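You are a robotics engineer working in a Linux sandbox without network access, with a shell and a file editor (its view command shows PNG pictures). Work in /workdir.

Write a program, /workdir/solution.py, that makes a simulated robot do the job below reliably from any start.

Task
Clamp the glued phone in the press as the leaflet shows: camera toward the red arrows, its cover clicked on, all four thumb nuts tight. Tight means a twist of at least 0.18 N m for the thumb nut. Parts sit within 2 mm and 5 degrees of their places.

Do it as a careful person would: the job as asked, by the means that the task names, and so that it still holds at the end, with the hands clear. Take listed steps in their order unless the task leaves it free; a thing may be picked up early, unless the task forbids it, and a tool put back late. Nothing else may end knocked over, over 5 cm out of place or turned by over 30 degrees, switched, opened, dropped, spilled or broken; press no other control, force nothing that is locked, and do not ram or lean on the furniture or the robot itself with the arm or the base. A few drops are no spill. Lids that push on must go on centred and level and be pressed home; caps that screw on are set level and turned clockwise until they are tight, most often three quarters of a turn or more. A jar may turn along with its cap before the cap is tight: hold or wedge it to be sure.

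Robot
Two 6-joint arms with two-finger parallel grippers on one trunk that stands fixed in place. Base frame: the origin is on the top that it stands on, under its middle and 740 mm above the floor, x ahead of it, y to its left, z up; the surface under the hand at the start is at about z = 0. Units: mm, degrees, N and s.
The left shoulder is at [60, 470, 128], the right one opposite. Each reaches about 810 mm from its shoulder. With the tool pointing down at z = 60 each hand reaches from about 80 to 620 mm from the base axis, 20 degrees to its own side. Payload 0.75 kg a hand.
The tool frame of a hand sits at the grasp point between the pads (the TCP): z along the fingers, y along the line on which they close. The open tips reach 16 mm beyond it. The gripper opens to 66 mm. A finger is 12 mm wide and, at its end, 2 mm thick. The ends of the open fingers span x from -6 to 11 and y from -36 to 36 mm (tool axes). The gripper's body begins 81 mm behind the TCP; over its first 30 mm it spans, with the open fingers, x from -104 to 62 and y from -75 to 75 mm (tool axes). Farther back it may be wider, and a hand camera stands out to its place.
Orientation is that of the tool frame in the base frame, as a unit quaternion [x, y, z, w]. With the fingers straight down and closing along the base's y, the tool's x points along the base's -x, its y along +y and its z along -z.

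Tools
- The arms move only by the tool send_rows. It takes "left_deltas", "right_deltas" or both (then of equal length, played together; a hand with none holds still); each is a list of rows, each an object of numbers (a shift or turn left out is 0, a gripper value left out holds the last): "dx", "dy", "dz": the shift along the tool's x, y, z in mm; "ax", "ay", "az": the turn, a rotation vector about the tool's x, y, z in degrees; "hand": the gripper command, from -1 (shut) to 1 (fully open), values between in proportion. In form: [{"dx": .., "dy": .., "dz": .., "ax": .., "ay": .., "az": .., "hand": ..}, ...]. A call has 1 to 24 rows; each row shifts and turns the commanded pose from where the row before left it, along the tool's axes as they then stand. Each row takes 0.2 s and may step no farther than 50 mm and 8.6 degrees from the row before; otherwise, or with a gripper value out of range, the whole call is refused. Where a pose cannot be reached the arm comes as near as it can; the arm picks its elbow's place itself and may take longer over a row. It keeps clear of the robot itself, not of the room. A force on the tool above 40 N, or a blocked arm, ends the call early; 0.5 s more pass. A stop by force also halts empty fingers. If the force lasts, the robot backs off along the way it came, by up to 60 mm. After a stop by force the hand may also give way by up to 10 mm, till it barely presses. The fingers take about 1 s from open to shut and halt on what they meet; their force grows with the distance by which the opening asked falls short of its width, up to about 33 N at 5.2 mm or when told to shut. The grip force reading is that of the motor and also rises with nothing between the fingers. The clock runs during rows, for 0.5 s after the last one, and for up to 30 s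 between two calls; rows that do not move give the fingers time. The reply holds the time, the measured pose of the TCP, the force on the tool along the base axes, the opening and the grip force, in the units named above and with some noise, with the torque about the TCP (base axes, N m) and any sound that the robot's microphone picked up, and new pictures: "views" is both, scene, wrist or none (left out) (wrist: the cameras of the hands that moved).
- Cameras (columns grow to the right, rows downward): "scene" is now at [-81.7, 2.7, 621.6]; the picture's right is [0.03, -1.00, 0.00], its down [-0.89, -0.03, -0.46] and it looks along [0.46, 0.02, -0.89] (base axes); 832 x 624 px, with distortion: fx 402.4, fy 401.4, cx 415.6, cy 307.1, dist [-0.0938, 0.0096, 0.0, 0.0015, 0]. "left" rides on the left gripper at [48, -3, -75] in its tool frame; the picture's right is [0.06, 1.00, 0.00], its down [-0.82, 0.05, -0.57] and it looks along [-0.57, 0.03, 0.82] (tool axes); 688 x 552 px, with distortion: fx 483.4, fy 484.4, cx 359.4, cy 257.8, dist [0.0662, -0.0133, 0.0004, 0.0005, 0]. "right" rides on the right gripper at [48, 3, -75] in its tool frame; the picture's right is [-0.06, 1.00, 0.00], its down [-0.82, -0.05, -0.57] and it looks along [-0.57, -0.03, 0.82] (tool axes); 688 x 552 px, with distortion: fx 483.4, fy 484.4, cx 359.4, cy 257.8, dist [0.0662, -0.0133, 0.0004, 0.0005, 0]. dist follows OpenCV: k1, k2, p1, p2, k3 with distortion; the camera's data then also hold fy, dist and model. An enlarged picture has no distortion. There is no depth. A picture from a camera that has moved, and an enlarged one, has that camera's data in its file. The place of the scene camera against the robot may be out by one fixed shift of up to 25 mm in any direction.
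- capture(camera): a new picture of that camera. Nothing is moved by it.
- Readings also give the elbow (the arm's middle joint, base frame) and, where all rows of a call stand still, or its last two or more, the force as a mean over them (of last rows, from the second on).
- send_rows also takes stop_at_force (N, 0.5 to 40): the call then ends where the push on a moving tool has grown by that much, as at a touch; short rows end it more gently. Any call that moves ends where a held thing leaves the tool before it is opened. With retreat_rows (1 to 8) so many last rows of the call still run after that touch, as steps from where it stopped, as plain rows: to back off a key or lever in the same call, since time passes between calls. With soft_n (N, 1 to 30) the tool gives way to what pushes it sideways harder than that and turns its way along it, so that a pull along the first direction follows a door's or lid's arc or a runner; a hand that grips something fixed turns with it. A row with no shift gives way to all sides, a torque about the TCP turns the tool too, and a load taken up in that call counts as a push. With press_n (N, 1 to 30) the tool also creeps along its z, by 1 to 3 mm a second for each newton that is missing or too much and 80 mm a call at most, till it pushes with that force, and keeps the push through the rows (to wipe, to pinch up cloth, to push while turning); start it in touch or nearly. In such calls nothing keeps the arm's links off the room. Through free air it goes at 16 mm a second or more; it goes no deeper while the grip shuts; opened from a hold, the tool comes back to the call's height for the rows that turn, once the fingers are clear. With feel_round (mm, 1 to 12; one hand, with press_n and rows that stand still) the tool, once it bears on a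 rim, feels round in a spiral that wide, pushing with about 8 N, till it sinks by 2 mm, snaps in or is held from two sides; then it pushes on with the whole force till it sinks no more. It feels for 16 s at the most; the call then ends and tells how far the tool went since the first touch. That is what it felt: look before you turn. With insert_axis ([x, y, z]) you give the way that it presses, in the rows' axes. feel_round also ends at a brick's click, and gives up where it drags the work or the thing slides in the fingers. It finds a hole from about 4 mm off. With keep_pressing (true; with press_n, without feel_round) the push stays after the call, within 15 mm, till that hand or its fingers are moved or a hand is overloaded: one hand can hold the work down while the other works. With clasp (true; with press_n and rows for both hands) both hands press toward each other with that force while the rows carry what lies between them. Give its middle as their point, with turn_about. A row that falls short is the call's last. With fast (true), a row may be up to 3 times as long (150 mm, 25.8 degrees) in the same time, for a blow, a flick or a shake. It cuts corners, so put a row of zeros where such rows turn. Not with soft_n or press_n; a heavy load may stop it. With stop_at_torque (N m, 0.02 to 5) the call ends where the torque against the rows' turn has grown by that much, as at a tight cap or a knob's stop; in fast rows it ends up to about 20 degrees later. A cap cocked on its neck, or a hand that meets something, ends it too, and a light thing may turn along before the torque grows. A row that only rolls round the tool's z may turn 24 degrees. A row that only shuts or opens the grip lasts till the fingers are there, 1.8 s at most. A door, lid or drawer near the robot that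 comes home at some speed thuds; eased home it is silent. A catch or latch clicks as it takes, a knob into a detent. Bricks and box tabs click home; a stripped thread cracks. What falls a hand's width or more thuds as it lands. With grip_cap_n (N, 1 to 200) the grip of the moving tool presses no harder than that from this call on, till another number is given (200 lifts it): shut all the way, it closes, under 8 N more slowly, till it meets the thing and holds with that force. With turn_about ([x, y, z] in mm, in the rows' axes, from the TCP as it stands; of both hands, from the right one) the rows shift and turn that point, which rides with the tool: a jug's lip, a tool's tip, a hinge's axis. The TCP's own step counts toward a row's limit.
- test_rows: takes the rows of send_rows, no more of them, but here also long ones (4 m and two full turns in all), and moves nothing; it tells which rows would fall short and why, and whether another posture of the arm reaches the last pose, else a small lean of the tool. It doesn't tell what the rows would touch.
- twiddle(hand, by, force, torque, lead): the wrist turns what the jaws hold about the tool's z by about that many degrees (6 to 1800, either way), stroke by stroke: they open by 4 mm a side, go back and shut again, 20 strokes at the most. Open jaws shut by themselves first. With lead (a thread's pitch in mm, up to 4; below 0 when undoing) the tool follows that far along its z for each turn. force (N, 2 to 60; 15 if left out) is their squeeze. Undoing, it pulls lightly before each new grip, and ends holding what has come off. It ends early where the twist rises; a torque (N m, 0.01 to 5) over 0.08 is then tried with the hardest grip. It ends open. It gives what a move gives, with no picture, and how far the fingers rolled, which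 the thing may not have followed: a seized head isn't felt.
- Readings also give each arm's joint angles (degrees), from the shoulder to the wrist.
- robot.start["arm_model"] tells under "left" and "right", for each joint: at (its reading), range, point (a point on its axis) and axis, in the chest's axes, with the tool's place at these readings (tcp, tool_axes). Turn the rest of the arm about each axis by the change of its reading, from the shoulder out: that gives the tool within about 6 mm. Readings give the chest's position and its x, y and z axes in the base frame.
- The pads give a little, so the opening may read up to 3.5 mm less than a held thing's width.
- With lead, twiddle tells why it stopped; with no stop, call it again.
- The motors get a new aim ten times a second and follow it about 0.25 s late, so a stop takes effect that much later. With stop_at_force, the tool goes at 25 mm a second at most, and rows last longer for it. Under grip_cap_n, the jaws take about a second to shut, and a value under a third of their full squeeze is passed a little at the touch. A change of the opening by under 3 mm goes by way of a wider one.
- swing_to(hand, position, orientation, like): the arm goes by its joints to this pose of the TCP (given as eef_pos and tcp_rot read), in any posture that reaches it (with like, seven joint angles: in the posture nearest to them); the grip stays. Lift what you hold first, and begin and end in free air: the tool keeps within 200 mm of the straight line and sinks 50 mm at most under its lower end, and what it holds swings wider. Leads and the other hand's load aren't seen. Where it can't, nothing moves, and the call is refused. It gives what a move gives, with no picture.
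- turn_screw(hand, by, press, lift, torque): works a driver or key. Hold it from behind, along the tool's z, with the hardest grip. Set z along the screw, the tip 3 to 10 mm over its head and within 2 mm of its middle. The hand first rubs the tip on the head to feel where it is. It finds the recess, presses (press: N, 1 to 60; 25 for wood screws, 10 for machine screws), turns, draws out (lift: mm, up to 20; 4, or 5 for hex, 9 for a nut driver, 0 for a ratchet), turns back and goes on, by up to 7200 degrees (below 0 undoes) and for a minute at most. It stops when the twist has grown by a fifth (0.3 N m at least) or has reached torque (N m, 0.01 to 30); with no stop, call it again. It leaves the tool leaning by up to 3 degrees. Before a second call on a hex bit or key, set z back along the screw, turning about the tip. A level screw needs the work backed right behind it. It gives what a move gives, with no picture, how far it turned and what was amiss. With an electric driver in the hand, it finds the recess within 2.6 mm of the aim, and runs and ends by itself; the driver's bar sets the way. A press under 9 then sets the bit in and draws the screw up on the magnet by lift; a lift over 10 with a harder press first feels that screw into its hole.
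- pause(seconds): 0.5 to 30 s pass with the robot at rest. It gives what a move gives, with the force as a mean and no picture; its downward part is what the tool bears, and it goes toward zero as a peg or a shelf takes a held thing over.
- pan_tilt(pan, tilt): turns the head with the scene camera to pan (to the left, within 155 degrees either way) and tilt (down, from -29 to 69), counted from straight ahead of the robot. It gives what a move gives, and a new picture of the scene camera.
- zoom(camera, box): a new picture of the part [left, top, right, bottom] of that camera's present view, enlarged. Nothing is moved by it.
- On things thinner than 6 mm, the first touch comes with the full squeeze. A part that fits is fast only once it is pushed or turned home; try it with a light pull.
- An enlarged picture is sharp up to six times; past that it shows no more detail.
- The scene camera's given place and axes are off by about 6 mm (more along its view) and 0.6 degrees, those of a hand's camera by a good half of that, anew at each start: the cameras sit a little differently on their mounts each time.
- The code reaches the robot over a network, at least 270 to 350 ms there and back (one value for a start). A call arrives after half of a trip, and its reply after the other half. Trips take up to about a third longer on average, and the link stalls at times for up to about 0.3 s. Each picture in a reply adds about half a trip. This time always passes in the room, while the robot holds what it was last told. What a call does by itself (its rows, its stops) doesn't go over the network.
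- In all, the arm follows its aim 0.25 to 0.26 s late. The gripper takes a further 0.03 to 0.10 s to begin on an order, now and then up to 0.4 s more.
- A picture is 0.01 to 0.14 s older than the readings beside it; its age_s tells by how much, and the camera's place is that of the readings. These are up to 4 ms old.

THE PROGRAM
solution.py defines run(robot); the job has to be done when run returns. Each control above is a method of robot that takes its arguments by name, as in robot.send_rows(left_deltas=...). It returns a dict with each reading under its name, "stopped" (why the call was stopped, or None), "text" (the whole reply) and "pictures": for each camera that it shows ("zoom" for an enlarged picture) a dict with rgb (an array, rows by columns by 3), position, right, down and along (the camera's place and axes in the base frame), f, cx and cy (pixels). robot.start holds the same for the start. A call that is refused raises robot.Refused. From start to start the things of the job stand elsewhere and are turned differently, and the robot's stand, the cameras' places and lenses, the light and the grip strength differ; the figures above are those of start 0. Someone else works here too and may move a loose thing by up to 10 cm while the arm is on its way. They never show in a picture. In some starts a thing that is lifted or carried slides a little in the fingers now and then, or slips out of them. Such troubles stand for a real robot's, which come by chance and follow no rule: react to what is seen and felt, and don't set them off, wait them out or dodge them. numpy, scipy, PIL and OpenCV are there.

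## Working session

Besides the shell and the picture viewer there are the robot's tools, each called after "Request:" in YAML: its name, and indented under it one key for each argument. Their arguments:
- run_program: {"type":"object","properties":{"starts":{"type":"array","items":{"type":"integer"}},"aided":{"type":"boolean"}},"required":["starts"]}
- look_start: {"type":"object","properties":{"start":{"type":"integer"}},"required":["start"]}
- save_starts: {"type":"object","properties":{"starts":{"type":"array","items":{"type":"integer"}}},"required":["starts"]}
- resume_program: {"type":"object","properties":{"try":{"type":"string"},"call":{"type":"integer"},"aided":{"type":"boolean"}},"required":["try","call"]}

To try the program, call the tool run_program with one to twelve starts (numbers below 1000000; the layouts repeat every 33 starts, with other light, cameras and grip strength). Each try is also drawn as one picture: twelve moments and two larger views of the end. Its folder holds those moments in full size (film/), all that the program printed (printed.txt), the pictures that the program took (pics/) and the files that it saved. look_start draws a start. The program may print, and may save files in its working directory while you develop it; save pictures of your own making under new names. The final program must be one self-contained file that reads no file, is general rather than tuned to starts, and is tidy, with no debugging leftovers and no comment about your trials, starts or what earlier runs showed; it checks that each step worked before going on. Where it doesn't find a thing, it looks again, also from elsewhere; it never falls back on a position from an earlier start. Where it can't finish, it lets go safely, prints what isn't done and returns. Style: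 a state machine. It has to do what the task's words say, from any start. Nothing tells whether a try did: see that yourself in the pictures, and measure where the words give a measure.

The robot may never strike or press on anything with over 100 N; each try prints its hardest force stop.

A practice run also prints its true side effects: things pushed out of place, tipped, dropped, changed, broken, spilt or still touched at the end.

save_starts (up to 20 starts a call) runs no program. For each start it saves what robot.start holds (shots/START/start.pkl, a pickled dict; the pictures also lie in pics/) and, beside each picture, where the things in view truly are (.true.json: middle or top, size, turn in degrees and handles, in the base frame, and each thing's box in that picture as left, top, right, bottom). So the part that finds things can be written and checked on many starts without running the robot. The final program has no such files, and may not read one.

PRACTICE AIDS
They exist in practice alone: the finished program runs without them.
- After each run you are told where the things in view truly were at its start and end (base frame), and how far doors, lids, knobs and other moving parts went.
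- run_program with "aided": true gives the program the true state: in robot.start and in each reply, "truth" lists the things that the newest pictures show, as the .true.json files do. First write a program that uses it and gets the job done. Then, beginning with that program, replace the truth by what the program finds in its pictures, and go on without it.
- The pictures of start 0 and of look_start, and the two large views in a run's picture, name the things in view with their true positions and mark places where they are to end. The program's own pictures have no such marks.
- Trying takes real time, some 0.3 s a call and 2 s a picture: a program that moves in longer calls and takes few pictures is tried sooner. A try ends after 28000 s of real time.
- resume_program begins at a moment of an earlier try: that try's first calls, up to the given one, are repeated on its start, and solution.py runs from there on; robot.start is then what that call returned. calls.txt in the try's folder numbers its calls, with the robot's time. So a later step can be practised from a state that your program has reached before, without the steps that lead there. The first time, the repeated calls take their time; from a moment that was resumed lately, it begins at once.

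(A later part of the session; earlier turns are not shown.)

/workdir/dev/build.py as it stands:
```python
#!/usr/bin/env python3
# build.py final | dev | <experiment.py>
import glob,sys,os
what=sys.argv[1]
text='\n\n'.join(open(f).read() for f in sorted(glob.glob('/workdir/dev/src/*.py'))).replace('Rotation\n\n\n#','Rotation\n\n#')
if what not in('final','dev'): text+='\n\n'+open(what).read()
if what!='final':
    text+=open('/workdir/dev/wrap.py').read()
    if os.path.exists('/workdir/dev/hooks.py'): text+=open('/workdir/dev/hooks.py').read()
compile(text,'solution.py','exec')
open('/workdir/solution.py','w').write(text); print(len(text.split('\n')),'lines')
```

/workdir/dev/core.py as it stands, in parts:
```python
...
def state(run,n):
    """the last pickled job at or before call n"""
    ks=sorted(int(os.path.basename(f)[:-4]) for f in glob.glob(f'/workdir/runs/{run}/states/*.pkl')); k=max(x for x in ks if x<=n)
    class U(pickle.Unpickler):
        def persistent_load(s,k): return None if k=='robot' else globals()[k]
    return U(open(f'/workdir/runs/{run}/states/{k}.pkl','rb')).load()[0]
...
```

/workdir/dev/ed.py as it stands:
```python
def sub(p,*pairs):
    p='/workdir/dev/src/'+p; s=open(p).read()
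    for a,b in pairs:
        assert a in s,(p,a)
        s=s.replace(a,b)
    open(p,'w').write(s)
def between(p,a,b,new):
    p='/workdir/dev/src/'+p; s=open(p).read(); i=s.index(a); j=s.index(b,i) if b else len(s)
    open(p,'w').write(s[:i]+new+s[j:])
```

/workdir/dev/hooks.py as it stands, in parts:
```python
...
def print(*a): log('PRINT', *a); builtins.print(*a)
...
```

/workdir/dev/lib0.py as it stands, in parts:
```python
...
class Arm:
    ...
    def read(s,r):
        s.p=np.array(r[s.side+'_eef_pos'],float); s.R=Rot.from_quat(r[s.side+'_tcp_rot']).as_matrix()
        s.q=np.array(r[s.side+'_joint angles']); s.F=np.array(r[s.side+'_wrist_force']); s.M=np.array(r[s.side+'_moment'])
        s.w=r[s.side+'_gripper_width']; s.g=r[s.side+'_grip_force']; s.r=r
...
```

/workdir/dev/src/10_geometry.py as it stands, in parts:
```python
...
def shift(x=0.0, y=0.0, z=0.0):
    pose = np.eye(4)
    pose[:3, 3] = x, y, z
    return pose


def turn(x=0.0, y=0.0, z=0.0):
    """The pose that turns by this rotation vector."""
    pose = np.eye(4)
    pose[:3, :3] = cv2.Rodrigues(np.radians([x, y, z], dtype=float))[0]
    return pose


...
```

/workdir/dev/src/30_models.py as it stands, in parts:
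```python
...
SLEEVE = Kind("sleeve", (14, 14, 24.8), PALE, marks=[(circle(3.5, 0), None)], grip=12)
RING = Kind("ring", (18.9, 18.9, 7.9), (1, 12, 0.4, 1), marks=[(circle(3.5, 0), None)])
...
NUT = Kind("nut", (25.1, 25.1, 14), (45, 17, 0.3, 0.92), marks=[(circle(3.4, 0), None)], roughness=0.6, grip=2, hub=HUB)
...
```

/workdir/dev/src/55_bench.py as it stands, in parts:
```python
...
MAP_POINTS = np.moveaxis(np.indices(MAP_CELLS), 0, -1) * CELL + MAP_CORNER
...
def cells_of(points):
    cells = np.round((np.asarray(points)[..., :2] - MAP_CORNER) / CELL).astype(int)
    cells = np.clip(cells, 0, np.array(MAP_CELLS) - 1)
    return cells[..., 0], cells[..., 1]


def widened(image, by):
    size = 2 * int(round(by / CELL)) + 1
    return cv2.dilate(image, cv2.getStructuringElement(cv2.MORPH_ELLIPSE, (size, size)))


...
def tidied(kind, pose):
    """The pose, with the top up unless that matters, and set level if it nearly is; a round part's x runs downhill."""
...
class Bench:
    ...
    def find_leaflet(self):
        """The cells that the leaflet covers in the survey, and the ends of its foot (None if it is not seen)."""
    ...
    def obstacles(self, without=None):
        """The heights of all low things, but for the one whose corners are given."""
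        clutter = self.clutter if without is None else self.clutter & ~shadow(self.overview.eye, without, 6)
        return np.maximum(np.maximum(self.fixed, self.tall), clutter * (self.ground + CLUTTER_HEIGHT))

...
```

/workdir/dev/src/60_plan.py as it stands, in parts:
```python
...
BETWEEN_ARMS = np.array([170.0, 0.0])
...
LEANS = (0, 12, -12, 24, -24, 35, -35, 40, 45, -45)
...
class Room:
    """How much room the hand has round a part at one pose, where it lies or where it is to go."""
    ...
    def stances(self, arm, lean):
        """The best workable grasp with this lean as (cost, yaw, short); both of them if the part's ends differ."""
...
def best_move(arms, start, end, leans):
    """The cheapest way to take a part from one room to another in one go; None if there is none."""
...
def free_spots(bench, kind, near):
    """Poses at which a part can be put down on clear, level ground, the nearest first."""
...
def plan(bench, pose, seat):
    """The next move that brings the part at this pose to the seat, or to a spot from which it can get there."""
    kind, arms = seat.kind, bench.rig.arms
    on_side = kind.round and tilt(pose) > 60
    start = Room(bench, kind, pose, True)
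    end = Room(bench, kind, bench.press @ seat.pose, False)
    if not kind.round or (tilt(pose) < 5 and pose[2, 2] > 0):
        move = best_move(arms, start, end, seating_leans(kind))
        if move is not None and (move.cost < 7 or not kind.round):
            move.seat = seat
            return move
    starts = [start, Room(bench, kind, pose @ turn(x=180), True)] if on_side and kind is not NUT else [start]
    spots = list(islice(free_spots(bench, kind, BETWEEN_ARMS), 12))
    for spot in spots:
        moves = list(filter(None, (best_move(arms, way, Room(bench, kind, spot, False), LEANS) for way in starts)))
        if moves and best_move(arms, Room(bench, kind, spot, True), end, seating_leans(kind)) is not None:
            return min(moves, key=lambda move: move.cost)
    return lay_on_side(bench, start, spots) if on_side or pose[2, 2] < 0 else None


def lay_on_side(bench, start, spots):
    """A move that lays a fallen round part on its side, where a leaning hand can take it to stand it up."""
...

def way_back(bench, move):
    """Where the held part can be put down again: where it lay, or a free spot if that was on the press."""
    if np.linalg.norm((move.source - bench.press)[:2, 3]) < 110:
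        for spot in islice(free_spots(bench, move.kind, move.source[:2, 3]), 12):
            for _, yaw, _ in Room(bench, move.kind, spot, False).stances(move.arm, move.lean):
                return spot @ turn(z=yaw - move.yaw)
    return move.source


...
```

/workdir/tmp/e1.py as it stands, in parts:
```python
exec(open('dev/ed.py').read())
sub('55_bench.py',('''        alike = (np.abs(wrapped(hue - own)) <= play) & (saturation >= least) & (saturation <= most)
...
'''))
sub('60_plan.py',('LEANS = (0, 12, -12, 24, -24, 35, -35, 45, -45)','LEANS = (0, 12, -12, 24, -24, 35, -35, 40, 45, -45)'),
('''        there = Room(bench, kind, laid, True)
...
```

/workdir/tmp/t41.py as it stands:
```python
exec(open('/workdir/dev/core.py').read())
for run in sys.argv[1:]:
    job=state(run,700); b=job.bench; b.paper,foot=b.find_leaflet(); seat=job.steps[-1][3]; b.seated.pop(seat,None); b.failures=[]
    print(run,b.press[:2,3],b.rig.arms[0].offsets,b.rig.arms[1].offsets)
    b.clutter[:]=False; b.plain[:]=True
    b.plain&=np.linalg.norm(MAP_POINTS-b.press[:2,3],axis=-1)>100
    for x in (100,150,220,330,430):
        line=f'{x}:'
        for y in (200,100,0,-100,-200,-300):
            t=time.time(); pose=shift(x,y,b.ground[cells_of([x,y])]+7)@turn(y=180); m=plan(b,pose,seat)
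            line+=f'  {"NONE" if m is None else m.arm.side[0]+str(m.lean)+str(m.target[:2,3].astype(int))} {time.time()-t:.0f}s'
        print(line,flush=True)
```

```bash
cd /workdir && cat dev/x8.py && python3 - <<'E'
exec(open('dev/ed.py').read())
sub('60_plan.py',("""    return lay_on_side(bench, start, spots) if on_side or pose[2, 2] < 0 else None
""","""    if on_side:
        return lay_on_side(bench, start, spots)
    return lay_on_side(bench, start, spots) or shunt(bench, start, spots) if pose[2, 2] < 0 else None
"""),
("""def way_back(bench, move):""",'''def shunt(bench, start, spots):
    """A move that takes a round part which stands on its head to a spot where it can be laid on its side."""
    kind, arms = start.kind, bench.rig.arms
    for spot in islice(free_spots(bench, kind, BETWEEN_ARMS), 60):
        upended = spot @ turn(y=180)
        move = best_move(arms, start, Room(bench, kind, upended, False), [180])
        if move is not None and lay_on_side(bench, Room(bench, kind, upended, True), spots) is not None:
            return move
    return None


def way_back(bench, move):'''))
E
timeout 550 python3 tmp/t41.py 025_start29 022_start4
```

```text
# ---- experiment: stand the last nut on its head in some starts; re-measure all nuts at the end
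class X: invert = 0; flip = False; own = None
_run0 = run
def run(robot):
    X.flip = int(abs(robot.start['left_eef_pos'][0]) * 10) % 3 == 0
    log('EXPERIMENT', X.flip)
    _run0(robot)
def _invert(on):
    if on:
        T = shift(z=HUB[1]) @ turn(y=180); X.own = NUT.shape, NUT.details, NUT.corners
        NUT.shape, NUT.details, NUT.corners = [b.moved(T) for b in NUT.shape], [b.moved(T) for b in NUT.details], carry(T, NUT.corners)
    elif X.own: NUT.shape, NUT.details, NUT.corners = X.own; X.own = None
    X.invert = 2 * on; log('INVERT', on)
_choose = Job.choose
def _ch(s, overview):
    seats = s.open_seats()
    if X.flip and seats[0].kind is NUT and len(seats) == 4: X.flip = False; _invert(True)
    if X.invert and s.setbacks > 1: _invert(False)
    ok = _choose(s, overview)
    if X.invert and (not ok or s.move.seat is not None):
        _invert(False); ok = _choose(s, overview)
    return ok
Job.choose = _ch
_sd = Job.set_down
def set_down(s):
    r = _sd(s)
    if s.move.kind is NUT and X.invert and tilt(s.move.target) < 5: _invert(False)
    return r
Job.set_down = set_down
_fin = Job.finish
def finish(s):
    _fin(s)
    if s.loose: return
    for seat in s.steps[-1]:
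        try:
            log('VERIFY'); s.move = move_in_place(s.bench, seat); nut = s.look_closely()[:3, 3]; angle = 0; T = [0]
            while len(T) < 4 and max(T) < 0.3:
                s.straddle(nut, wrapped(angle, 180)); T.append(s.wrench()); angle = s.move.arm.rolled + 10
            s.let_go(); s.look_closely(); log('VERIFIED', np.array(T))
        except Setback as e: log('VERIFY failed', e); s.let_go()
    s.park()
Job.finish = finish
025_start29 [311.30  24.20] [-0.31  0.31 -0.37  0.37  0.53  0.87] [ 0.35  0.06  0.13 -1.58 -0.41  0.00]
100:  l-140[140 -30] 0s  l-140[140 -30] 0s  l180[140  30] 2s  l-140[140 -30] 0s  l-140[140 -30] 0s  NONE 1s
150:  l-140[140 -30] 0s  l-140[140 -30] 0s  l180[140  30] 2s  r180[140  30] 2s  l-140[140 -30] 0s  NONE 1s
220:  l-140[140 -30] 0s  l-140[140 -30] 0s  l180[140  30] 2s  r180[140  30] 2s  l-140[140 -30] 0s  NONE 1s
330:  l-140[140 -30] 0s  l-140[140 -30] 0s  l-140[140 -30] 0s  l-140[140 -30] 0s  r180[140  30] 2s  r180[140  30] 2s
430:  l180[140  30] 2s  l-140[140 -30] 0s  NONE 1s  r180[140  30] 2s  r180[140  30] 2s  r180[140  30] 2s
022_start4 [309.05 -25.35] [-0.62 -0.06 -0.03  1.76  0.61 -2.98] [-0.74  0.03 -0.14  2.15  0.68 -2.13]
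100:  NONE 30s  NONE 31s  NONE 52s  NONE 29s  NONE 29s  NONE 1s
150:  NONE 31s  NONE 31s  NONE 52s  NONE 28s  NONE 28s  NONE 1s
220:  NONE 31s  NONE 31s  NONE 50s  NONE 28s  NONE 29s  NONE 1s
```

```bash
cd /workdir && cat > tmp/t42.py <<'E'
exec(open('/workdir/dev/core.py').read())
for run in sys.argv[1:]:
    job=state(run,700); b=job.bench; b.paper,foot=b.find_leaflet(); seat=job.steps[-1][3]; b.seated.pop(seat,None); b.failures=[]
    print(run,b.press[:2,3],b.rig.arms[0].offsets,b.rig.arms[1].offsets)
    b.clutter[:]=False; b.plain[:]=True
    b.plain&=np.linalg.norm(MAP_POINTS-b.press[:2,3],axis=-1)>100
    kind=NUT; arms=b.rig.arms
    spots=list(islice(free_spots(b,kind,BETWEEN_ARMS),40))
    for i,spot in enumerate(spots):
        line=f'{i} {spot[:2,3]}'
        for bearing in (90,-90,45,-45,135,-135,0,180):
            laid = shift(z=kind.width / 2 - kind.top) @ spot @ turn(z=bearing) @ turn(y=90)
            R=Room(b,kind,laid,False)
            st=[a.side[0]+str(l) for a in arms for l in (134,-140) if R.stances(a,l)]
            if st:
                on=best_move(arms, Room(b, kind, laid, True), Room(b, kind, spot, False), LEANS[-3:])
                line+=f' | {bearing}: {st} {None if on is None else (on.arm.side[0],on.lean,round(float(on.cost),1))}'
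        print(line)
E
timeout 550 python3 tmp/t42.py 022_start4 | cut -c1-330
```

```text
022_start4 [309.05 -25.35] [-0.62 -0.06 -0.03  1.76  0.61 -2.98] [-0.74  0.03 -0.14  2.15  0.68 -2.13]
0 [150.00   0.00]
1 [140.00 -30.00] | 135: ['r-140'] None | -135: ['l-140'] None
2 [140.00  30.00] | -135: ['l-140'] None
3 [110.00   0.00] | 135: ['r-140'] None | -135: ['l-140'] None | 180: ['l-140', 'r-140'] None
4 [150.00 -60.00]
5 [150.00  60.00] | -135: ['l-140'] None
6 [110.00 -40.00] | 135: ['r-140'] None | -135: ['l-140'] None | 180: ['l-140', 'r-140'] None
7 [110.00  40.00] | 135: ['r-140'] None | -135: ['l-140'] None | 180: ['l-140', 'r-140'] None
8 [120.00 -70.00] | 135: ['r-140'] None | -135: ['l-140'] None | 180: ['r-140'] None
9 [120.00  70.00] | 135: ['r-140'] None | -135: ['l-140'] None | 180: ['l-140'] None
10 [ 150.00 -100.00]
11 [150.00 100.00] | -135: ['l-140'] None | 180: ['l-140'] None
12 [ 80.00 -60.00] | 135: ['r-140'] None | -135: ['l-140'] None | 180: ['l-140', 'r-140'] None
13 [80.00 60.00] | 135: ['r-140'] None | -135: ['l-140'] None | 180: ['l-140', 'r-140'] None
14 [ 110.00 -100.00] | 135: ['r-140'] None | -135: ['l-140', 'r-140'] None | 180: ['r-140'] None
15 [110.00 100.00] | 135: ['l-140', 'r-140'] None | -135: ['l-140'] None | 180: ['l-140'] None
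16 [ 140.00 -130.00] | -90: ['r134'] None | -135: ['l-140', 'r-140'] None | 0: ['r134', 'r-140'] ('r', 40, 4.6) | 180: ['r-140'] ('r', 40, 4.5)
17 [140.00 130.00] | 90: ['l134'] None | 135: ['l-140', 'r-140'] None | -135: ['l-140'] None | 0: ['l134', 'l-140'] ('l', 40, 4.6) | 180: ['l-140'] ('l', 40, 4.5)
18 [ 70.00 -90.00] | 45: ['r134'] ('l', 40, 4.9) | 135: ['r-140'] None | -135: ['l-140', 'r-140'] ('r', -45, 5.2) | 180: ['r-140'] None
19 [70.00 90.00] | -45: ['l134'] ('r', 40, 4.9) | 135: ['l-140', 'r-140'] ('l', -45, 5.2) | -135: ['l-140'] None | 180: ['l-140'] None
20 [ 100.00 -130.00] | 135: ['r-140'] None | -135: ['l-140', 'r-140'] None | 0: ['r134', 'r-140'] ('r', 40, 4.6) | 180: ['r-140'] ('r', 40, 4.6)
21 [100.00 130.00] | 135: ['l-140', 'r-140'] None | -135: ['l-140'] None | 0: ['l134', 'l-140'] ('l', 40, 4.6) | 180: ['l-140'] ('l', 40, 4.6)
22 [ 150.00 -160.00] | -90: ['r134'] None | 0: ['r134', 'r-140'] ('r', 40, 4.6) | 180: ['r-140'] ('r', 40, 4.5)
23 [150.00 160.00] | 90: ['l134'] None | 135: ['l-140', 'r-140'] None | -135: ['l-140'] None | 0: ['l134', 'l-140'] ('l', 40, 4.6) | 180: ['l-140'] ('l', 40, 4.5)
24 [  60.00 -120.00] | 45: ['r134'] ('r', 40, 4.9) | 135: ['r134'] None | -135: ['l134', 'l-140', 'r134', 'r-140'] ('r', -45, 5.2) | 0: ['r134', 'r-140'] ('r', 40, 4.7) | 180: ['r-140'] ('r', 40, 4.7)
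25 [ 60.00 120.00] | -45: ['l134'] ('l', -45, 4.9) | 135: ['l134', 'l-140', 'r134', 'r-140'] ('l', -45, 5.2) | -135: ['l134'] None | 0: ['l134', 'l-140'] ('l', 40, 4.7) | 180: ['l-140'] ('l', 40, 4.7)
26 [ 30.00 -90.00] | 45: ['r134', 'r-140'] None | 135: ['r134'] None | 180: ['r134', 'r-140'] None
27 [30.00 90.00] | -45: ['l134', 'l-140'] None | -135: ['l134'] None | 180: ['l134', 'l-140'] None
28 [ 110.00 -160.00] | -90: ['r134'] None | 135: ['r-140'] None | -135: ['l-140', 'r-140'] None | 0: ['r134', 'r-140'] ('r', 40, 4.6) | 180: ['r-140'] ('r', 40, 4.6)
29 [110.00 160.00] | 90: ['l134'] None | 135: ['l-140', 'r-140'] None | -135: ['l-140'] None | 0: ['l134', 'l-140'] ('l', 40, 4.6) | 180: ['l-140'] ('l', 40, 4.6)
30 [  70.00 -150.00] | 45: ['r134'] ('r', 40, 4.9) | 135: ['r-140'] None | -135: ['l-140', 'r-140'] None | 0: ['r134', 'r-140'] ('r', 40, 4.7) | 180: ['r-140'] ('r', 40, 4.7)
31 [ 70.00 150.00] | -45: ['l134'] ('l', 40, 4.9) | 135: ['l-140', 'r-140'] None | -135: ['l-140'] None | 0: ['l134', 'l-140'] ('l', 40, 4.7) | 180: ['l-140'] ('l', 40, 4.7)
32 [  30.00 -130.00] | 45: ['r134', 'r-140'] None | 135: ['r134'] None | 0: ['r134', 'r-140'] ('r', 40, 4.8) | 180: ['r134', 'r-140'] ('r', 40, 4.8)
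33 [ 30.00 130.00] | -45: ['l134', 'l-140'] None | -135: ['l134'] None | 0: ['l134', 'l-140'] ('l', 40, 4.8) | 180: ['l134', 'l-140'] ('l', 40, 4.8)
34 [ 140.00 -190.00] | -90: ['r134'] None | 135: ['r-140'] None | 0: ['r134', 'r-140'] ('r', 40, 4.6) | 180: ['r-140'] ('r', 40, 4.5)
35 [140.00 190.00] | 90: ['l134'] None | 135: ['l-140'] None | -135: ['l-140'] None | 0: ['l134', 'l-140'] ('l', 40, 4.6) | 180: ['l-140'] ('l', 40, 4.5)
36 [   0.00 -100.00] | 45: ['r134', 'r-140'] None | 0: ['r134', 'r-140'] ('r', 40, 4.9) | 180: ['r134', 'r-140'] ('r', 40, 5.0)
37 [  0.00 100.00] | -45: ['l134', 'l-140'] None | 0: ['l134', 'l-140'] ('l', 40, 4.9) | 180: ['l134', 'l-140'] ('l', 40, 5.0)
38 [220.00 190.00] | 90: ['l-140'] ('l', 45, 4.8) | -90: ['l134'] ('l', 40, 5.0) | 45: ['l134', 'l-140', 'r134'] ('l', 40, 4.7) | -135: ['l134', 'l-140'] ('l', 40, 4.8) | 0: ['l134', 'l-140'] ('l', 40, 4.9) | 180: ['l134', 'l-140'] ('l', 40, 4.6)
39 [  80.00 -180.00] | 135: ['r-140'] None | -135: ['l-140', 'r-140'] None | 0: ['r134', 'r-140'] ('r', 40, 4.6) | 180: ['r-140'] ('r', 40, 4.6)
```

```bash
cd /workdir && python3 - <<'E'
exec(open('dev/ed.py').read())
sub('60_plan.py',("spots = list(islice(free_spots(bench, kind, BETWEEN_ARMS), 12))","spots = list(islice(free_spots(bench, kind, BETWEEN_ARMS), 48))"),
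("    for spot in islice(free_spots(bench, kind, BETWEEN_ARMS), 60):\n        upended","    for spot in spots:\n        upended"))
E
timeout 570 python3 tmp/t41.py 025_start29 022_start4 022_start3
```

```text
025_start29 [311.30  24.20] [-0.31  0.31 -0.37  0.37  0.53  0.87] [ 0.35  0.06  0.13 -1.58 -0.41  0.00]
100:  l-140[140 -30] 0s  l-140[140 -30] 0s  r134[ 140 -130] 1s  l-140[140 -30] 0s  l-140[140 -30] 0s  r134[ 140 -130] 1s
150:  l-140[140 -30] 0s  l-140[140 -30] 0s  r134[ 140 -130] 1s  r134[ 140 -130] 1s  l-140[140 -30] 0s  r134[ 140 -130] 1s
220:  l-140[140 -30] 0s  l-140[140 -30] 0s  l180[150   0] 1s  r-140[ 140 -130] 1s  l-140[140 -30] 0s  r134[ 140 -130] 1s
330:  l-140[140 -30] 0s  l-140[140 -30] 0s  l-140[140 -30] 0s  l-140[140 -30] 0s  r134[ 140 -130] 1s  r134[ 140 -130] 1s
430:  l180[150   0] 1s  l-140[140 -30] 0s  r134[ 140 -130] 1s  r134[ 140 -130] 1s  r134[ 140 -130] 1s  r134[ 140 -130] 1s
022_start4 [309.05 -25.35] [-0.62 -0.06 -0.03  1.76  0.61 -2.98] [-0.74  0.03 -0.14  2.15  0.68 -2.13]
100:  r134[ 140 -130] 2s  r134[ 140 -130] 2s  r134[ 140 -130] 1s  r134[ 140 -130] 2s  r134[ 140 -130] 2s  r134[ 140 -130] 1s
150:  r134[ 140 -130] 2s  r134[ 140 -130] 1s  r134[ 140 -130] 1s  r134[ 140 -130] 1s  r134[ 140 -130] 2s  r134[ 140 -130] 1s
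220:  r134[ 140 -130] 2s  r-140[ 140 -130] 2s  l180[150   0] 1s  r134[ 140 -130] 1s  r134[ 140 -130] 2s  r134[ 140 -130] 1s
330:  l134[140 130] 1s  r-140[ 140 -130] 2s  r134[ 140 -130] 2s  r134[ 140 -130] 1s  r134[ 140 -130] 1s  r134[ 140 -130] 1s
430:  l134[140 130] 1s  l180[150   0] 1s  l134[140 130] 1s  r134[ 140 -130] 2s  r134[ 140 -130] 1s  r134[ 140 -130] 1s
022_start3 [313.00  29.17] [ 0.79 -0.03  0.01 -2.56 -0.81 -0.20] [-0.53 -0.28 -0.33  3.03 -1.20 -3.75]
100:  r-140[140  30] 0s  r-140[140  30] 0s  l134[110  60] 1s  r-140[140  30] 0s  r-140[140  30] 0s  r-140[140  30] 0s
150:  r-140[140  30] 0s  l134[110  60] 1s  l134[110  60] 1s  r-140[140  30] 0s  r-140[140  30] 0s  r-140[140  30] 0s
220:  r-140[140  30] 0s  l134[110  60] 1s  l180[150   0] 1s  r-140[140  30] 0s  r-140[140  30] 0s  r-140[140  30] 0s
330:  l134[110  60] 1s  l-140[100  90] 1s  r-140[140  30] 0s  r-140[140  30] 0s  r-140[140  30] 0s  r-140[140  30] 0s
430:  l180[150   0] 1s  r-140[140  30] 0s  r-140[140  30] 0s  r-140[140  30] 0s  r-140[140  30] 0s  r-140[140  30] 0s
```

```bash
cd /workdir && python3 - <<'E'
exec(open('dev/ed.py').read())
sub('60_plan.py',("""    if on_side:
        return lay_on_side(bench, start, spots)
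    return lay_on_side(bench, start, spots) or shunt(bench, start, spots) if pose[2, 2] < 0 else None
""","""    if on_side:
        return lay_on_side(bench, start, spots)
    if pose[2, 2] < 0:
        return lay_on_side(bench, start, spots) or shunt(bench, start, spots)
    return None
"""))
E
cat > tmp/t43.py <<'E'
exec(open('/workdir/dev/core.py').read())
rng=np.random.default_rng(0)
for run in sys.argv[1:]:
    job=state(run,700); b=job.bench; b.paper,foot=b.find_leaflet(); b.failures=[]
    print(run,b.press[:2,3])
    for kind,seat in ((SLEEVE,job.steps[4][0]),(RING,job.steps[6][1]),(NUT,job.steps[7][2])):
        line=kind.name+':'; k=0
        while k<14:
            x,y=rng.uniform(60,480),rng.uniform(-380,380)
            if widened(b.obstacles()-b.ground,20)[cells_of([x,y])]>0: continue
            k+=1
            pose=shift(x,y,b.ground[cells_of([x,y])]+kind.width/2)@turn(z=rng.uniform(0,360))@turn(y=90)
            t=time.time(); chain=''
            for i in range(5):
                m=plan(b,pose,seat)
                chain+='NONE' if m is None else m.arm.side[0]+str(m.lean)
                if m is None or m.seat: break
                pose=tidied(kind,m.target)
            line+=f' ({x:.0f},{y:.0f}){chain} {time.time()-t:.0f}s'
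        print(line,flush=True)
E
timeout 570 python3 tmp/t43.py 025_start29 022_start4 025_start8
```

```text
025_start29 [311.30  24.20]
sleeve: (328,-175)r45l0 0s (67,238)l40l0 0s (420,-354)r90r45l0 1s (134,276)l40l0 0s (186,-59)r40l0 0s (112,130)l45l0 0s (349,-84)r-90r45l0 2s (190,-11)l-45l0 0s (452,-108)r45l0 0s (434,-207)r90r45l0 1s (95,253)r40l0 0s (161,286)l40l0 0s (201,-266)r40l0 0s (82,-73)l45l0 0s
ring: (98,61)l90l40r0 2s (342,-228)r40r0 0s (213,-300)r90l40r0 2s (461,-0)r-90l40r0 2s (359,328)l90l40r0 2s (366,325)l90l40r0 2s (66,276)l40r0 0s (405,-15)NONE 1s (172,30)l90l40r0 2s (72,167)l40r0 0s (450,-330)r90l40r0 2s (241,354)l90l40r0 2s (169,-196)r40r0 0s (155,-285)r40r0 0s
nut: (306,41)r-45l0 0s (295,-161)r90r-45l0 1s (404,96)l90r-45l0 1s (215,40)r-45l0 0s (416,-269)r-45l0 0s (442,-347)r90r-45l0 1s (64,-103)r40l0 0s (334,-172)r90r-45l0 1s (423,-335)r40l0 0s (478,-140)r90r-45l0 1s (430,237)l40l0 0s (374,274)l40l0 0s (119,129)l90r-45l0 1s (130,-79)l90r-45l0 1s
022_start4 [309.05 -25.35]
sleeve: (296,60)l40l0 0s (385,363)l90r40l0 1s (134,-85)l45l0 0s (365,-313)r45r0 0s (427,-21)r-90r40l0 1s (382,316)l90r40l0 1s (343,-138)r90r40l0 1s (392,-310)r90r40l0 1s (143,234)l40l0 0s (411,-90)r90r40l0 1s (358,220)l45l0 0s (155,-105)r90r40l0 1s (373,267)l40l0 0s (356,244)l90r40l0 1s
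ring: (414,-58)r90l40r0 1s (469,3)r-90l40r0 1s (444,-18)r90l40r0 1s (355,-157)r40r0 0s (300,-309)r90l40r0 1s (91,-18)r40r0 0s (112,330)NONE 1s (406,302)l90l40r0 1s (77,161)l40r0 0s (407,24)NONE 1s (132,-82)r90l40r0 1s (113,172)l90l40r0 1s (140,276)l40r0 0s (96,149)r40r0 0s
nut: (134,133)l90l40l0 0s (199,337)l-90l40l0 0s (129,291)l45r12 0s (91,-193)r40l0 0s (361,305)l90l40l0 0s (160,245)l-45l0 0s (158,189)l45r12 0s (365,-317)r90l40l0 0s (77,-233)r45r12 0s (128,268)l45r12 0s (412,196)l40l0 0s (135,189)l90l40l0 0s (239,-78)l90l40l0 0s (62,-135)r40l0 0s
025_start8 [316.52  26.64]
sleeve: (171,251)l45l0 0s (361,365)l45l0 0s (325,-109)r-90r40l0 1s (155,211)l45l0 0s (302,27)l40l0 0s (379,-297)r-90r40l0 1s (234,87)l40l0 0s (180,-206)l45l0 0s (352,-231)r40l0 0s (342,24)r45l0 0s (359,262)l40l0 0s (215,58)l40l0 0s (453,-85)r-90r40l0 1s (80,-229)r-90r40l0 1s
ring: (391,81)l40r0 0s (109,5)r90r40r0 1s (88,208)l90r40r0 1s (302,21)r40r0 0s (322,70)NONE 1s (317,84)l90r40r0 1s (94,285)l40r0 0s (170,-371)NONE 1s (137,358)NONE 1s (334,-191)r40r0 0s (184,57)l-90r40r0 2s (66,-50)l-90r40r0 2s (124,-229)r40r0 0s (438,-40)r-90r40r0 1s
nut: (189,-204)r90r40l0 1s (171,275)l-90r40l0 1s (131,-266)r-90r40l0 2s (92,26)l-90r40l0 2s (217,-20)l-90r40l0 2s (209,-211)r40l0 0s (449,-63)r90r40l0 2s (394,67)l40l0 0s (95,-134)r40l0 0s (172,-375)r-90r40l0 2s (63,-241)r40l0 0s (219,-290)r40l0 0s (322,-93)r90r40l0 2s (157,-271)r-90r40l0 2s
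```

```bash
cd /workdir; cat dev/src/00_head.py dev/src/10_geometry.py dev/src/20_vision.py dev/src/50_calib.py
```

```text
"""Clamp the glued phone in the press, step by step as the leaflet shows.

Units are mm, degrees, N and s; poses are 4 x 4 matrices in the base frame.
"""
from dataclasses import dataclass
from itertools import islice, product

import cv2
import numpy as np
from scipy.spatial import ConvexHull
from scipy.spatial.transform import Rotation
# ---------------------------------------------------------------------------
# Geometry
# ---------------------------------------------------------------------------

DOWN = np.diag([-1.0, 1.0, -1.0, 1.0])


def shift(x=0.0, y=0.0, z=0.0):
    pose = np.eye(4)
    pose[:3, 3] = x, y, z
    return pose


def turn(x=0.0, y=0.0, z=0.0):
    """The pose that turns by this rotation vector."""
    pose = np.eye(4)
    pose[:3, :3] = cv2.Rodrigues(np.radians([x, y, z], dtype=float))[0]
    return pose


def framed(axes, origin):
    """The pose with these (nearly orthonormal) axes and this origin."""
    u, _, vt = np.linalg.svd(np.array(axes, float).T)
    pose = shift(*origin)
    pose[:3, :3] = u @ vt
    return pose


def inverse(pose):
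    back = np.eye(4)
    back[:3, :3] = pose[:3, :3].T
    back[:3, 3] = -pose[:3, :3].T @ pose[:3, 3]
    return back


def carry(pose, points):
    return np.asarray(points, float) @ pose[:3, :3].T + pose[:3, 3]


def rotation_vector(matrix):
    return Rotation.from_matrix(matrix[:3, :3]).as_rotvec(degrees=True)


def difference(goal, pose):
    """The shift and the turn, along the base axes, that lead from pose to goal."""
    return np.r_[goal[:3, 3] - pose[:3, 3], rotation_vector(goal[:3, :3] @ pose[:3, :3].T)]


def nudged(pose, step):
    """The pose after a shift and a turn about its own origin, along the base axes."""
    moved = turn(*step[3:]) @ pose
    moved[:3, 3] = pose[:3, 3] + step[:3]
    return moved


def turning(axis, lever):
    """The shift and the turn that one degree about the axis gives at the end of this lever."""
    return np.r_[np.cross(axis, lever) * np.pi / 180, axis]


def heading(pose):
    return np.degrees(np.arctan2(pose[1, 0], pose[0, 0]))


def tilt(pose):
    """How far the pose's z axis is from the vertical, either way up."""
    return np.degrees(np.arccos(min(1.0, abs(pose[2, 2]))))


def wrapped(angle, period=360.0):
    return (angle + period / 2) % period - period / 2


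def box(x0, x1, y0, y1, z0, z1):
    return np.array([[x, y, z] for x in (x0, x1) for y in (y0, y1) for z in {z0, z1}], float)


def circle(radius, z, x=0.0, y=0.0, count=32):
    angles = np.arange(count) * 2 * np.pi / count
    return np.c_[x + radius * np.cos(angles), y + radius * np.sin(angles), np.full(count, float(z))]


def oblong(length, width, radius, z):
    """A level rectangle with rounded corners."""
    arcs = []
    for quarter, (sx, sy) in enumerate(((1, 1), (-1, 1), (-1, -1), (1, -1))):
        angles = np.radians(90 * quarter + np.linspace(0, 90, 6))
        arcs.append(np.c_[sx * (length / 2 - radius) + radius * np.cos(angles),
                          sy * (width / 2 - radius) + radius * np.sin(angles), np.full(6, float(z))])
    return np.vstack(arcs)
# ---------------------------------------------------------------------------
# Vision: fitting the outlines of known shapes to the edges in a picture
# ---------------------------------------------------------------------------

BRIGHT = np.array([1, 1, 1]) / 3
DARK = -BRIGHT
RED = np.array([1, -0.5, -0.5])


class View:
    """A picture, freed of the camera's colour cast `white`, with its lens and with the camera's pose."""

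    def __init__(self, picture, pose, white=1.0):
        self.rgb = (np.asarray(picture["rgb"]) / white).astype(np.float32)
        self.height, self.width = self.rgb.shape[:2]
        self.pose, self.blurs = pose, {}
        self.focal = np.array([picture["f"], picture.get("fy", picture["f"])], float)
        self.centre = np.array([picture["cx"], picture["cy"]], float)
        self.lens = np.array(picture.get("dist", [0] * 5), float)

    @staticmethod
    def given_pose(picture):
        return framed([picture["right"], picture["down"], picture["along"]], picture["position"])

    @property
    def eye(self):
        return self.pose[:3, 3]

    def local(self, points):
        return (np.asarray(points, float) - self.eye) @ self.pose[:3, :3]

    def pixels(self, points):
        local = self.local(points)
        depth = np.maximum(local[..., 2], 1)
        x, y = local[..., 0] / depth, local[..., 1] / depth
        k1, k2, p1, p2, k3 = self.lens
        r2 = np.minimum(x * x + y * y, 2.5)
        gain = 1 + r2 * (k1 + r2 * (k2 + r2 * k3))
        bent = np.stack([x * gain + 2 * p1 * x * y + p2 * (r2 + 2 * x * x),
                         y * gain + p1 * (r2 + 2 * y * y) + 2 * p2 * x * y], -1)
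        return bent * self.focal + self.centre

    def pixels_per_mm(self, point):
        return self.focal[0] / max(self.local(point)[2], 1)

    def inside(self, pixels, border=0):
        return ((pixels >= border) & (pixels <= np.array([self.width, self.height]) - 1 - border)).all(-1)

    def sample(self, pixels, image=None):
        pixels = np.asarray(pixels, np.float32)
        return cv2.remap(self.rgb if image is None else image, pixels[..., 0], pixels[..., 1],
                         cv2.INTER_LINEAR, borderMode=cv2.BORDER_REPLICATE)

    def colours_at(self, points):
        return self.sample(self.pixels(points)[None])[0]

    def blurred(self, sigma):
        if sigma not in self.blurs:
            self.blurs[sigma] = cv2.GaussianBlur(self.rgb, (0, 0), sigma)
        return self.blurs[sigma]

    def box_round(self, points):
        """The box in the picture, 4 to 3 and at most a sixfold enlargement, that holds these points."""
        pixels = self.pixels(points)
        low, high = pixels.min(0), pixels.max(0)
        full = np.array([self.width, self.height], float)
        half = full * np.clip(((high - low) / full).max(), 1 / 6, 0.9) / 2
        middle = np.clip((low + high) / 2, half, full - half)
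        return [int(round(v)) for v in (*(middle - half), *(middle + half))]


class Body:
    """A convex solid, or a flat patch that is seen from the side `facing`.

    `tint` weighs the colours so that the inside of its outline is the brighter side (None: any contrast).
    The outline lower than `above` is left out, and the true one may be off by `roughness`.
    """

    def __init__(self, points, tint=None, facing=None, above=-np.inf, roughness=0.2):
        self.points = np.asarray(points, float)
        self.tint, self.facing, self.above, self.roughness = tint, facing, above, roughness
        self.planes = None if facing is not None else np.unique(ConvexHull(self.points).equations.round(5), axis=0)
        self.middle = (self.points.min(0) + self.points.max(0)) / 2
        self.radius = np.linalg.norm(self.points - self.middle, axis=1).max()

    def moved(self, pose):
        facing = None if self.facing is None else pose[:3, :3] @ self.facing
        return Body(carry(pose, self.points), self.tint, facing, self.above, self.roughness)

    def hides(self, eye, rays, lengths, margin):
        """Which of these rays from the eye pass through the body, grown by the margin, before their ends."""
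        result = np.zeros(len(rays), bool)
        if self.planes is None:
            return result
        toward = self.middle - eye
        near = toward @ toward - (rays @ toward) ** 2 < (self.radius + 2 * margin) ** 2
        if near.any():
            slope = rays[near] @ self.planes[:, :3].T + 1e-9
            crossing = (margin - self.planes[:, :3] @ eye - self.planes[:, 3]) / slope
            enters = np.where(slope < 0, crossing, 0).max(1)
            leaves = np.where(slope > 0, crossing, np.inf).min(1)
            result[near] = (enters < leaves) & (enters < lengths[near] - 4 * margin - 0.5)
        return result

    def outline(self, view, pose, spacing):
        """Points along the silhouette, and a step onward from each, in the body's own frame."""
        local = view.local(carry(pose, self.points))
        flat = local[:, :2] / np.maximum(local[:, 2:], 1) * view.focal
        first = cv2.convexHull(flat.astype(np.float32), returnPoints=False)[:, 0]
        second = np.roll(first, -1)
        lengths = np.linalg.norm(flat[second] - flat[first], axis=1)
        ends = np.cumsum(lengths)
        count = int(np.clip(ends[-1] / spacing, 10, 160))
        along = (np.arange(count) + 0.5) * ends[-1] / count
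        side = np.searchsorted(ends, along)
        left = ends[side] - along
        edges = (self.points[second] - self.points[first])[side]
        points = self.points[second][side] - edges * (left / lengths[side])[:, None]
        corner = (lengths[side] > 12) & (np.minimum(left, lengths[side] - left) < 2)
        keep = ~corner & (points[:, 2] >= self.above)
        return points[keep], edges[keep] * 0.01


class Outline:
    """The visible silhouette points of a shape (a list of bodies) at some pose."""

    def __init__(self, view, shape, pose, blockers=(), spacing=5):
        eye = carry(inverse(pose), view.eye)
        margin = 2.5 / view.pixels_per_mm(pose[:3, 3])
        parts = [(np.zeros((0, 3)), np.zeros((0, 3)), np.zeros((0, 4)))]
        for body in shape:
            if body.facing is not None and (eye - body.points[0]) @ body.facing <= 0:
                continue
            points, steps = body.outline(view, pose, spacing)
            places, others = carry(pose, points), [other for other in shape if other is not body]
            seen = view.inside(view.pixels(places), 4) & ~hidden(view, places, [(others, pose)], margin)
            tint = np.zeros(3) if body.tint is None else body.tint
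            parts.append((points[seen], steps[seen], np.tile([*tint, body.roughness], (seen.sum(), 1))))
        points, steps, traits = (np.vstack(column) for column in zip(*parts))
        seen = ~hidden(view, carry(pose, points), blockers, margin + 0.7)
        self.points, self.tints, self.roughness = points[seen], traits[seen, :3], traits[seen, 3]
        self.pixels = view.pixels(carry(pose, self.points))
        along = view.pixels(carry(pose, self.points + steps[seen])) - self.pixels
        along /= np.linalg.norm(along, axis=1, keepdims=True) + 1e-12
        self.along, self.normals = along, np.c_[along[:, 1], -along[:, 0]]

    def contrast(self, step):
        """Edge strength from the colour step (inside less outside) at each point."""
        tinted = np.einsum("n...c,nc->n...", step, self.tints)
        plain = np.sqrt((step * step).mean(-1))
        return np.where(self.tints.any(1).reshape((-1,) + (1,) * (plain.ndim - 1)), tinted, plain)

    def best_shift(self, view, radius):
        """The shift in the picture, within the radius, that lays the outline on the most contrast."""
        stride = max(1.5, radius / 14)
        grid = np.arange(-radius, radius + 0.01, stride)
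        shifts = np.stack(np.meshgrid(grid, grid), -1).reshape(-1, 2)
        image = view.blurred(round(0.8 * stride, 1))
        places, across = self.pixels[:, None] + shifts, self.normals[:, None] * stride
        step = view.sample(places - across, image) - view.sample(places + across, image)
        score = np.clip(self.contrast(step), -25, 25).sum(0)
        return shifts[np.argmax(score * (1 - 0.15 * (shifts ** 2).sum(1) / radius ** 2))]

    def nearest_edges(self, view, reach):
        """How far out along its normal each point's edge lies, and how strong that is."""
        offsets = np.arange(-reach - 2, reach + 2.01, 0.5)
        places = self.pixels[:, None] + self.normals[:, None] * offsets[:, None]
        profile = sum(view.sample(places + self.along[:, None] * side) for side in (-1.3, 0, 1.3)) / 3
        strength = self.contrast(profile[:, :-4] - profile[:, 4:])
        profile = 255 * (profile / 255) ** 1.5
        slope = cv2.GaussianBlur(self.contrast(profile[:, :-4] - profile[:, 4:]), (5, 1), 1.0)
        offsets = offsets[3:-3]
        peaks = (slope[:, 1:-1] >= slope[:, :-2]) & (slope[:, 1:-1] > slope[:, 2:])
        strength = np.where(peaks, strength[:, 1:-1], 0)
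        best = np.argmax(np.sqrt(np.maximum(strength, 0)) * np.exp(-0.4 * (offsets / reach) ** 2), 1)
        rows = np.arange(len(best))
        before, peak, after = slope[rows, best], slope[rows, best + 1], slope[rows, best + 2]
        fraction = np.clip((before - after) / np.minimum(before - 2 * peak + after, -1e-6), -1, 1)
        return offsets[best] + 0.25 * fraction, strength[rows, best]


def hidden(view, points, blockers, margin):
    """Which points are hidden by the blockers, a list of (shape, pose)."""
    result = np.zeros(len(points), bool)
    for shape, pose in blockers:
        back = inverse(pose)
        eye = carry(back, view.eye)
        rays = carry(back, points) - eye
        lengths = np.linalg.norm(rays, axis=1)
        rays /= lengths[:, None]
        for body in shape:
            result |= body.hides(eye, rays, lengths, margin)
    return result


def fit(view, shape, guess, spread, blockers=(), search=0.0, slack=1.5):
    """The shape's pose that fits the picture, and the share of its outline that lies on edges.

    `spread` says how far the guess may be out (three shifts, three turns, base axes), `search`
    how many mm to look around for the shape, `slack` how many mm its outline may then still be off.
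    """
    spread = np.asarray(spread, float) + 1e-3
    scale = view.pixels_per_mm(guess[:3, 3])
    pose = guess

    def rates(points):
        places = carry(pose, points)
        base = view.pixels(places)
        by_shift = np.stack([view.pixels(places + 0.1 * axis) - base for axis in np.eye(3)], -1) / 0.1
        by_turn = np.cross((places - pose[:3, 3])[:, None], by_shift) * np.pi / 180
        return np.concatenate([by_shift, by_turn], -1)

    if search:
        outline = Outline(view, shape, pose, blockers, 8)
        if len(outline.points) < 8:
            return guess, 0.0
        rate = rates(outline.points).mean(0) * spread
        move = rate.T @ np.linalg.solve(rate @ rate.T, outline.best_shift(view, search * scale))
        pose = nudged(pose, move * spread)
    reach = max(slack * scale, 3.0)
    for reach in [*np.geomspace(reach, 3, 2 + int(np.log(reach / 3) / 0.5)), 3]:
        outline = Outline(view, shape, pose, blockers)
        if len(outline.points) < 8:
            return guess, 0.0
        play = np.maximum(1.2, outline.roughness * scale)
        offsets, strength = outline.nearest_edges(view, max(reach, 1.5 * play.max()))
        edges = outline.pixels + outline.normals * offsets[:, None]
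        trust = np.clip((strength - 5) / 10, 0, 1) / ((play / 3) ** 2 * max(1, len(edges) / 40))
        rate = np.einsum("nk,nkj->nj", outline.normals, rates(outline.points))
        for softness in (0.6, 0.3, 0.2, 0.2):
            misses = ((edges - view.pixels(carry(pose, outline.points))) * outline.normals).sum(1)
            weights = trust / (1 + (misses / np.maximum(softness * reach, 0.6 * play)) ** 2)
            matrix = rate.T @ (rate * weights[:, None]) + np.diag(spread ** -2)
            pull = rate.T @ (weights * misses) + difference(guess, pose) / spread ** 2
            pose = nudged(pose, np.linalg.solve(matrix, pull))
    return pose, float(np.mean((np.abs(misses) < play) & (strength > 8)))


def best_fit(view, shape, guess, spread, blockers=(), search=5.0):
    """The best of several fits, each of which starts more freely than the one before."""
    best = guess, 0.0
    for wide, slack, turns in ((0, 1, 0), (search, 1, 0), (0, 1.5, 1), (search, 2.5, 1)):
        pose = fit(view, shape, guess, np.multiply(spread, [1, 1, 1] + [turns] * 3), blockers, wide, slack)[0]
        pose, share = fit(view, shape, pose, spread, blockers, slack=0.6)
        if share > best[1] + 0.04:
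            best = pose, share
        if best[1] > 0.9:
            break
    return best
# ---------------------------------------------------------------------------
# Calibration: the press is the gauge for both arms and for the scene camera
# ---------------------------------------------------------------------------

# Views of the press: the hand's turn, its lean outward and sideways, and its height.
GAUGE_VIEWS = [(0, 5, 0, 160), (-35, 5, 22, 130), (-75, 15, -15, 170), (-115, 28, 5, 130), (-30, -12, -12, 130),
               (20, 20, -22, 140), (65, 12, 20, 130), (110, 28, -5, 160), (45, -5, 0, 200)]


def colour_cast(view, press):
    """The colour in which this picture shows the press's grey plate."""
    plate = np.median(view.colours_at(carry(press, circle(30, 0))), 0)
    return plate / plate.mean()


class Calibration:
    """Finds the joints' offsets, the cameras' mounts and the press's pose from pictures of the press."""

    ARM_SPREAD = np.r_[[2.5] * 6, [2.5] * 3, [0.3] * 3, 3, 3, 1.5]
    PRESS_SPREAD = np.array([15, 15, 1.5])
    SIGHT_SPREAD = np.array([0.3, 0.3, 0.3, 0.1, 0.1, 0.1])

    def __init__(self, rig, press):
        self.rig, self.first_press, self.press = rig, press, press
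        self.sightings = []
        self.values = np.zeros(3 + 2 * len(self.ARM_SPREAD))

    def adopt(self, values):
        self.press = nudged(self.first_press, np.r_[values[:2], 0, 0, 0, values[2]])
        for arm, own in zip(self.rig.arms, values[3:].reshape(2, -1)):
            arm.offsets, arm.mount, arm.footing = own[:6], nudged(arm.given_mount, own[6:12]), shift(*own[12:])

    def equations(self, arm, angles, camera):
        """How far a sighting is from the model, 120 mm ahead of the camera, and how the values change that."""
        seen, eye = self.press @ camera @ shift(z=120), arm.tool_at(angles) @ arm.mount
        ahead = eye @ shift(z=120)
        tool, by_joints = arm.chain.rates(angles + arm.offsets, carry(arm.mount, [0, 0, 120]))
        by_press = np.zeros((6, 3))
        by_press[:2, :2], by_press[:, 2] = np.eye(2), turning(UP, seen[:3, 3] - self.press[:3, 3])
        by_mount = [np.r_[axis, 0, 0, 0] for axis in tool[:3, :3].T]
        by_mount += [turning(axis, ahead[:3, 3] - eye[:3, 3]) for axis in tool[:3, :3].T]
        by_arm = np.c_[by_joints, np.array(by_mount).T, np.eye(6)[:, :3]]
        rates = np.hstack([-by_press] + [by_arm * (other is arm) for other in self.rig.arms])
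        return difference(seen, ahead) / self.SIGHT_SPREAD, rates / self.SIGHT_SPREAD[:, None]

    def solve(self):
        spread = np.r_[self.PRESS_SPREAD, self.ARM_SPREAD, self.ARM_SPREAD]
        for softness in (100, 30, 10, 3, 3):
            misses, rates = map(np.concatenate, zip(*(self.equations(*entry) for entry in self.sightings)))
            weighted = rates.T / (1 + (misses / softness) ** 2)
            self.values += np.linalg.solve(weighted @ rates + np.diag(spread ** -2),
                                           weighted @ misses - self.values / spread ** 2)
            self.adopt(self.values)

    def sight(self, arm):
        """Add a picture of the press from where the arm stands."""
        view = arm.look()
        known = sum(entry[0] is arm for entry in self.sightings)
        doubt = (45, 20, 15, 10)[min(known, 3)]
        seen, share = fit(view, PRESS, self.press, [doubt] * 3 + [6] * 3, [arm.fingers], doubt, 8)
        seen, share = fit(view, PRESS, seen, [10] * 3 + [4] * 3, [arm.fingers], slack=3)
        if share > 0.6:
            if not known:
                arm.white = arm.white * colour_cast(view, seen)
            self.sightings.append((arm, arm.angles, inverse(seen) @ view.pose))
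            self.solve()

    def calibrate(self, arm):
        for stance in GAUGE_VIEWS:
            pose = arm.looking_at(self.press[:3, 3], *stance)
            if pose is not None:
                arm.go(pose, opening=FULL_OPENING)
                self.sight(arm)
        if sum(entry[0] is arm for entry in self.sightings) < 5:
            raise Setback(f"the {arm.side} camera did not make out the press often enough")
```

```bash
cd /workdir && python3 dev/build.py final && awk 'length>120' solution.py | wc -l && grep -n -i -E "truth|open\(|pickle|debug|start [0-9]|trial|run [0-9]" solution.py; cp -r dev/src dev/src_027; cp solution.py dev/solution_027.py; python3 - <<'E'
import ast,builtins
src=open('/workdir/solution.py').read(); t=ast.parse(src)
names={n.id for n in ast.walk(t) if isinstance(n,ast.Name) and isinstance(n.ctx,ast.Load)}|{n.attr for n in ast.walk(t) if isinstance(n,ast.Attribute)}
defs={n.name for n in ast.walk(t) if isinstance(n,(ast.FunctionDef,ast.ClassDef))}
stores={n.id for n in ast.walk(t) if isinstance(n,ast.Name) and isinstance(n.ctx,ast.Store)}|{a.arg for n in ast.walk(t) if isinstance(n,ast.arguments) for a in n.args+n.kwonlyargs+[x for x in (n.vararg,n.kwarg) if x]}
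imps={a.asname or a.name for n in ast.walk(t) if isinstance(n,(ast.Import,ast.ImportFrom)) for a in n.names}
print('unused defs',defs-names); print('unused vars',stores-names); print('unused imports',imps-names)
loads={n.id for n in ast.walk(t) if isinstance(n,ast.Name) and isinstance(n.ctx,ast.Load)}
print('undefined',loads-defs-stores-imps-set(dir(builtins)))
E
df -h /workdir | tail -1
```

```text
1966 lines
0
unused defs {'__init__'}
unused vars {'_'}
unused imports set()
undefined {'setback', 'refusal'}
/dev/vda        252G   12G   70G  14% /
```

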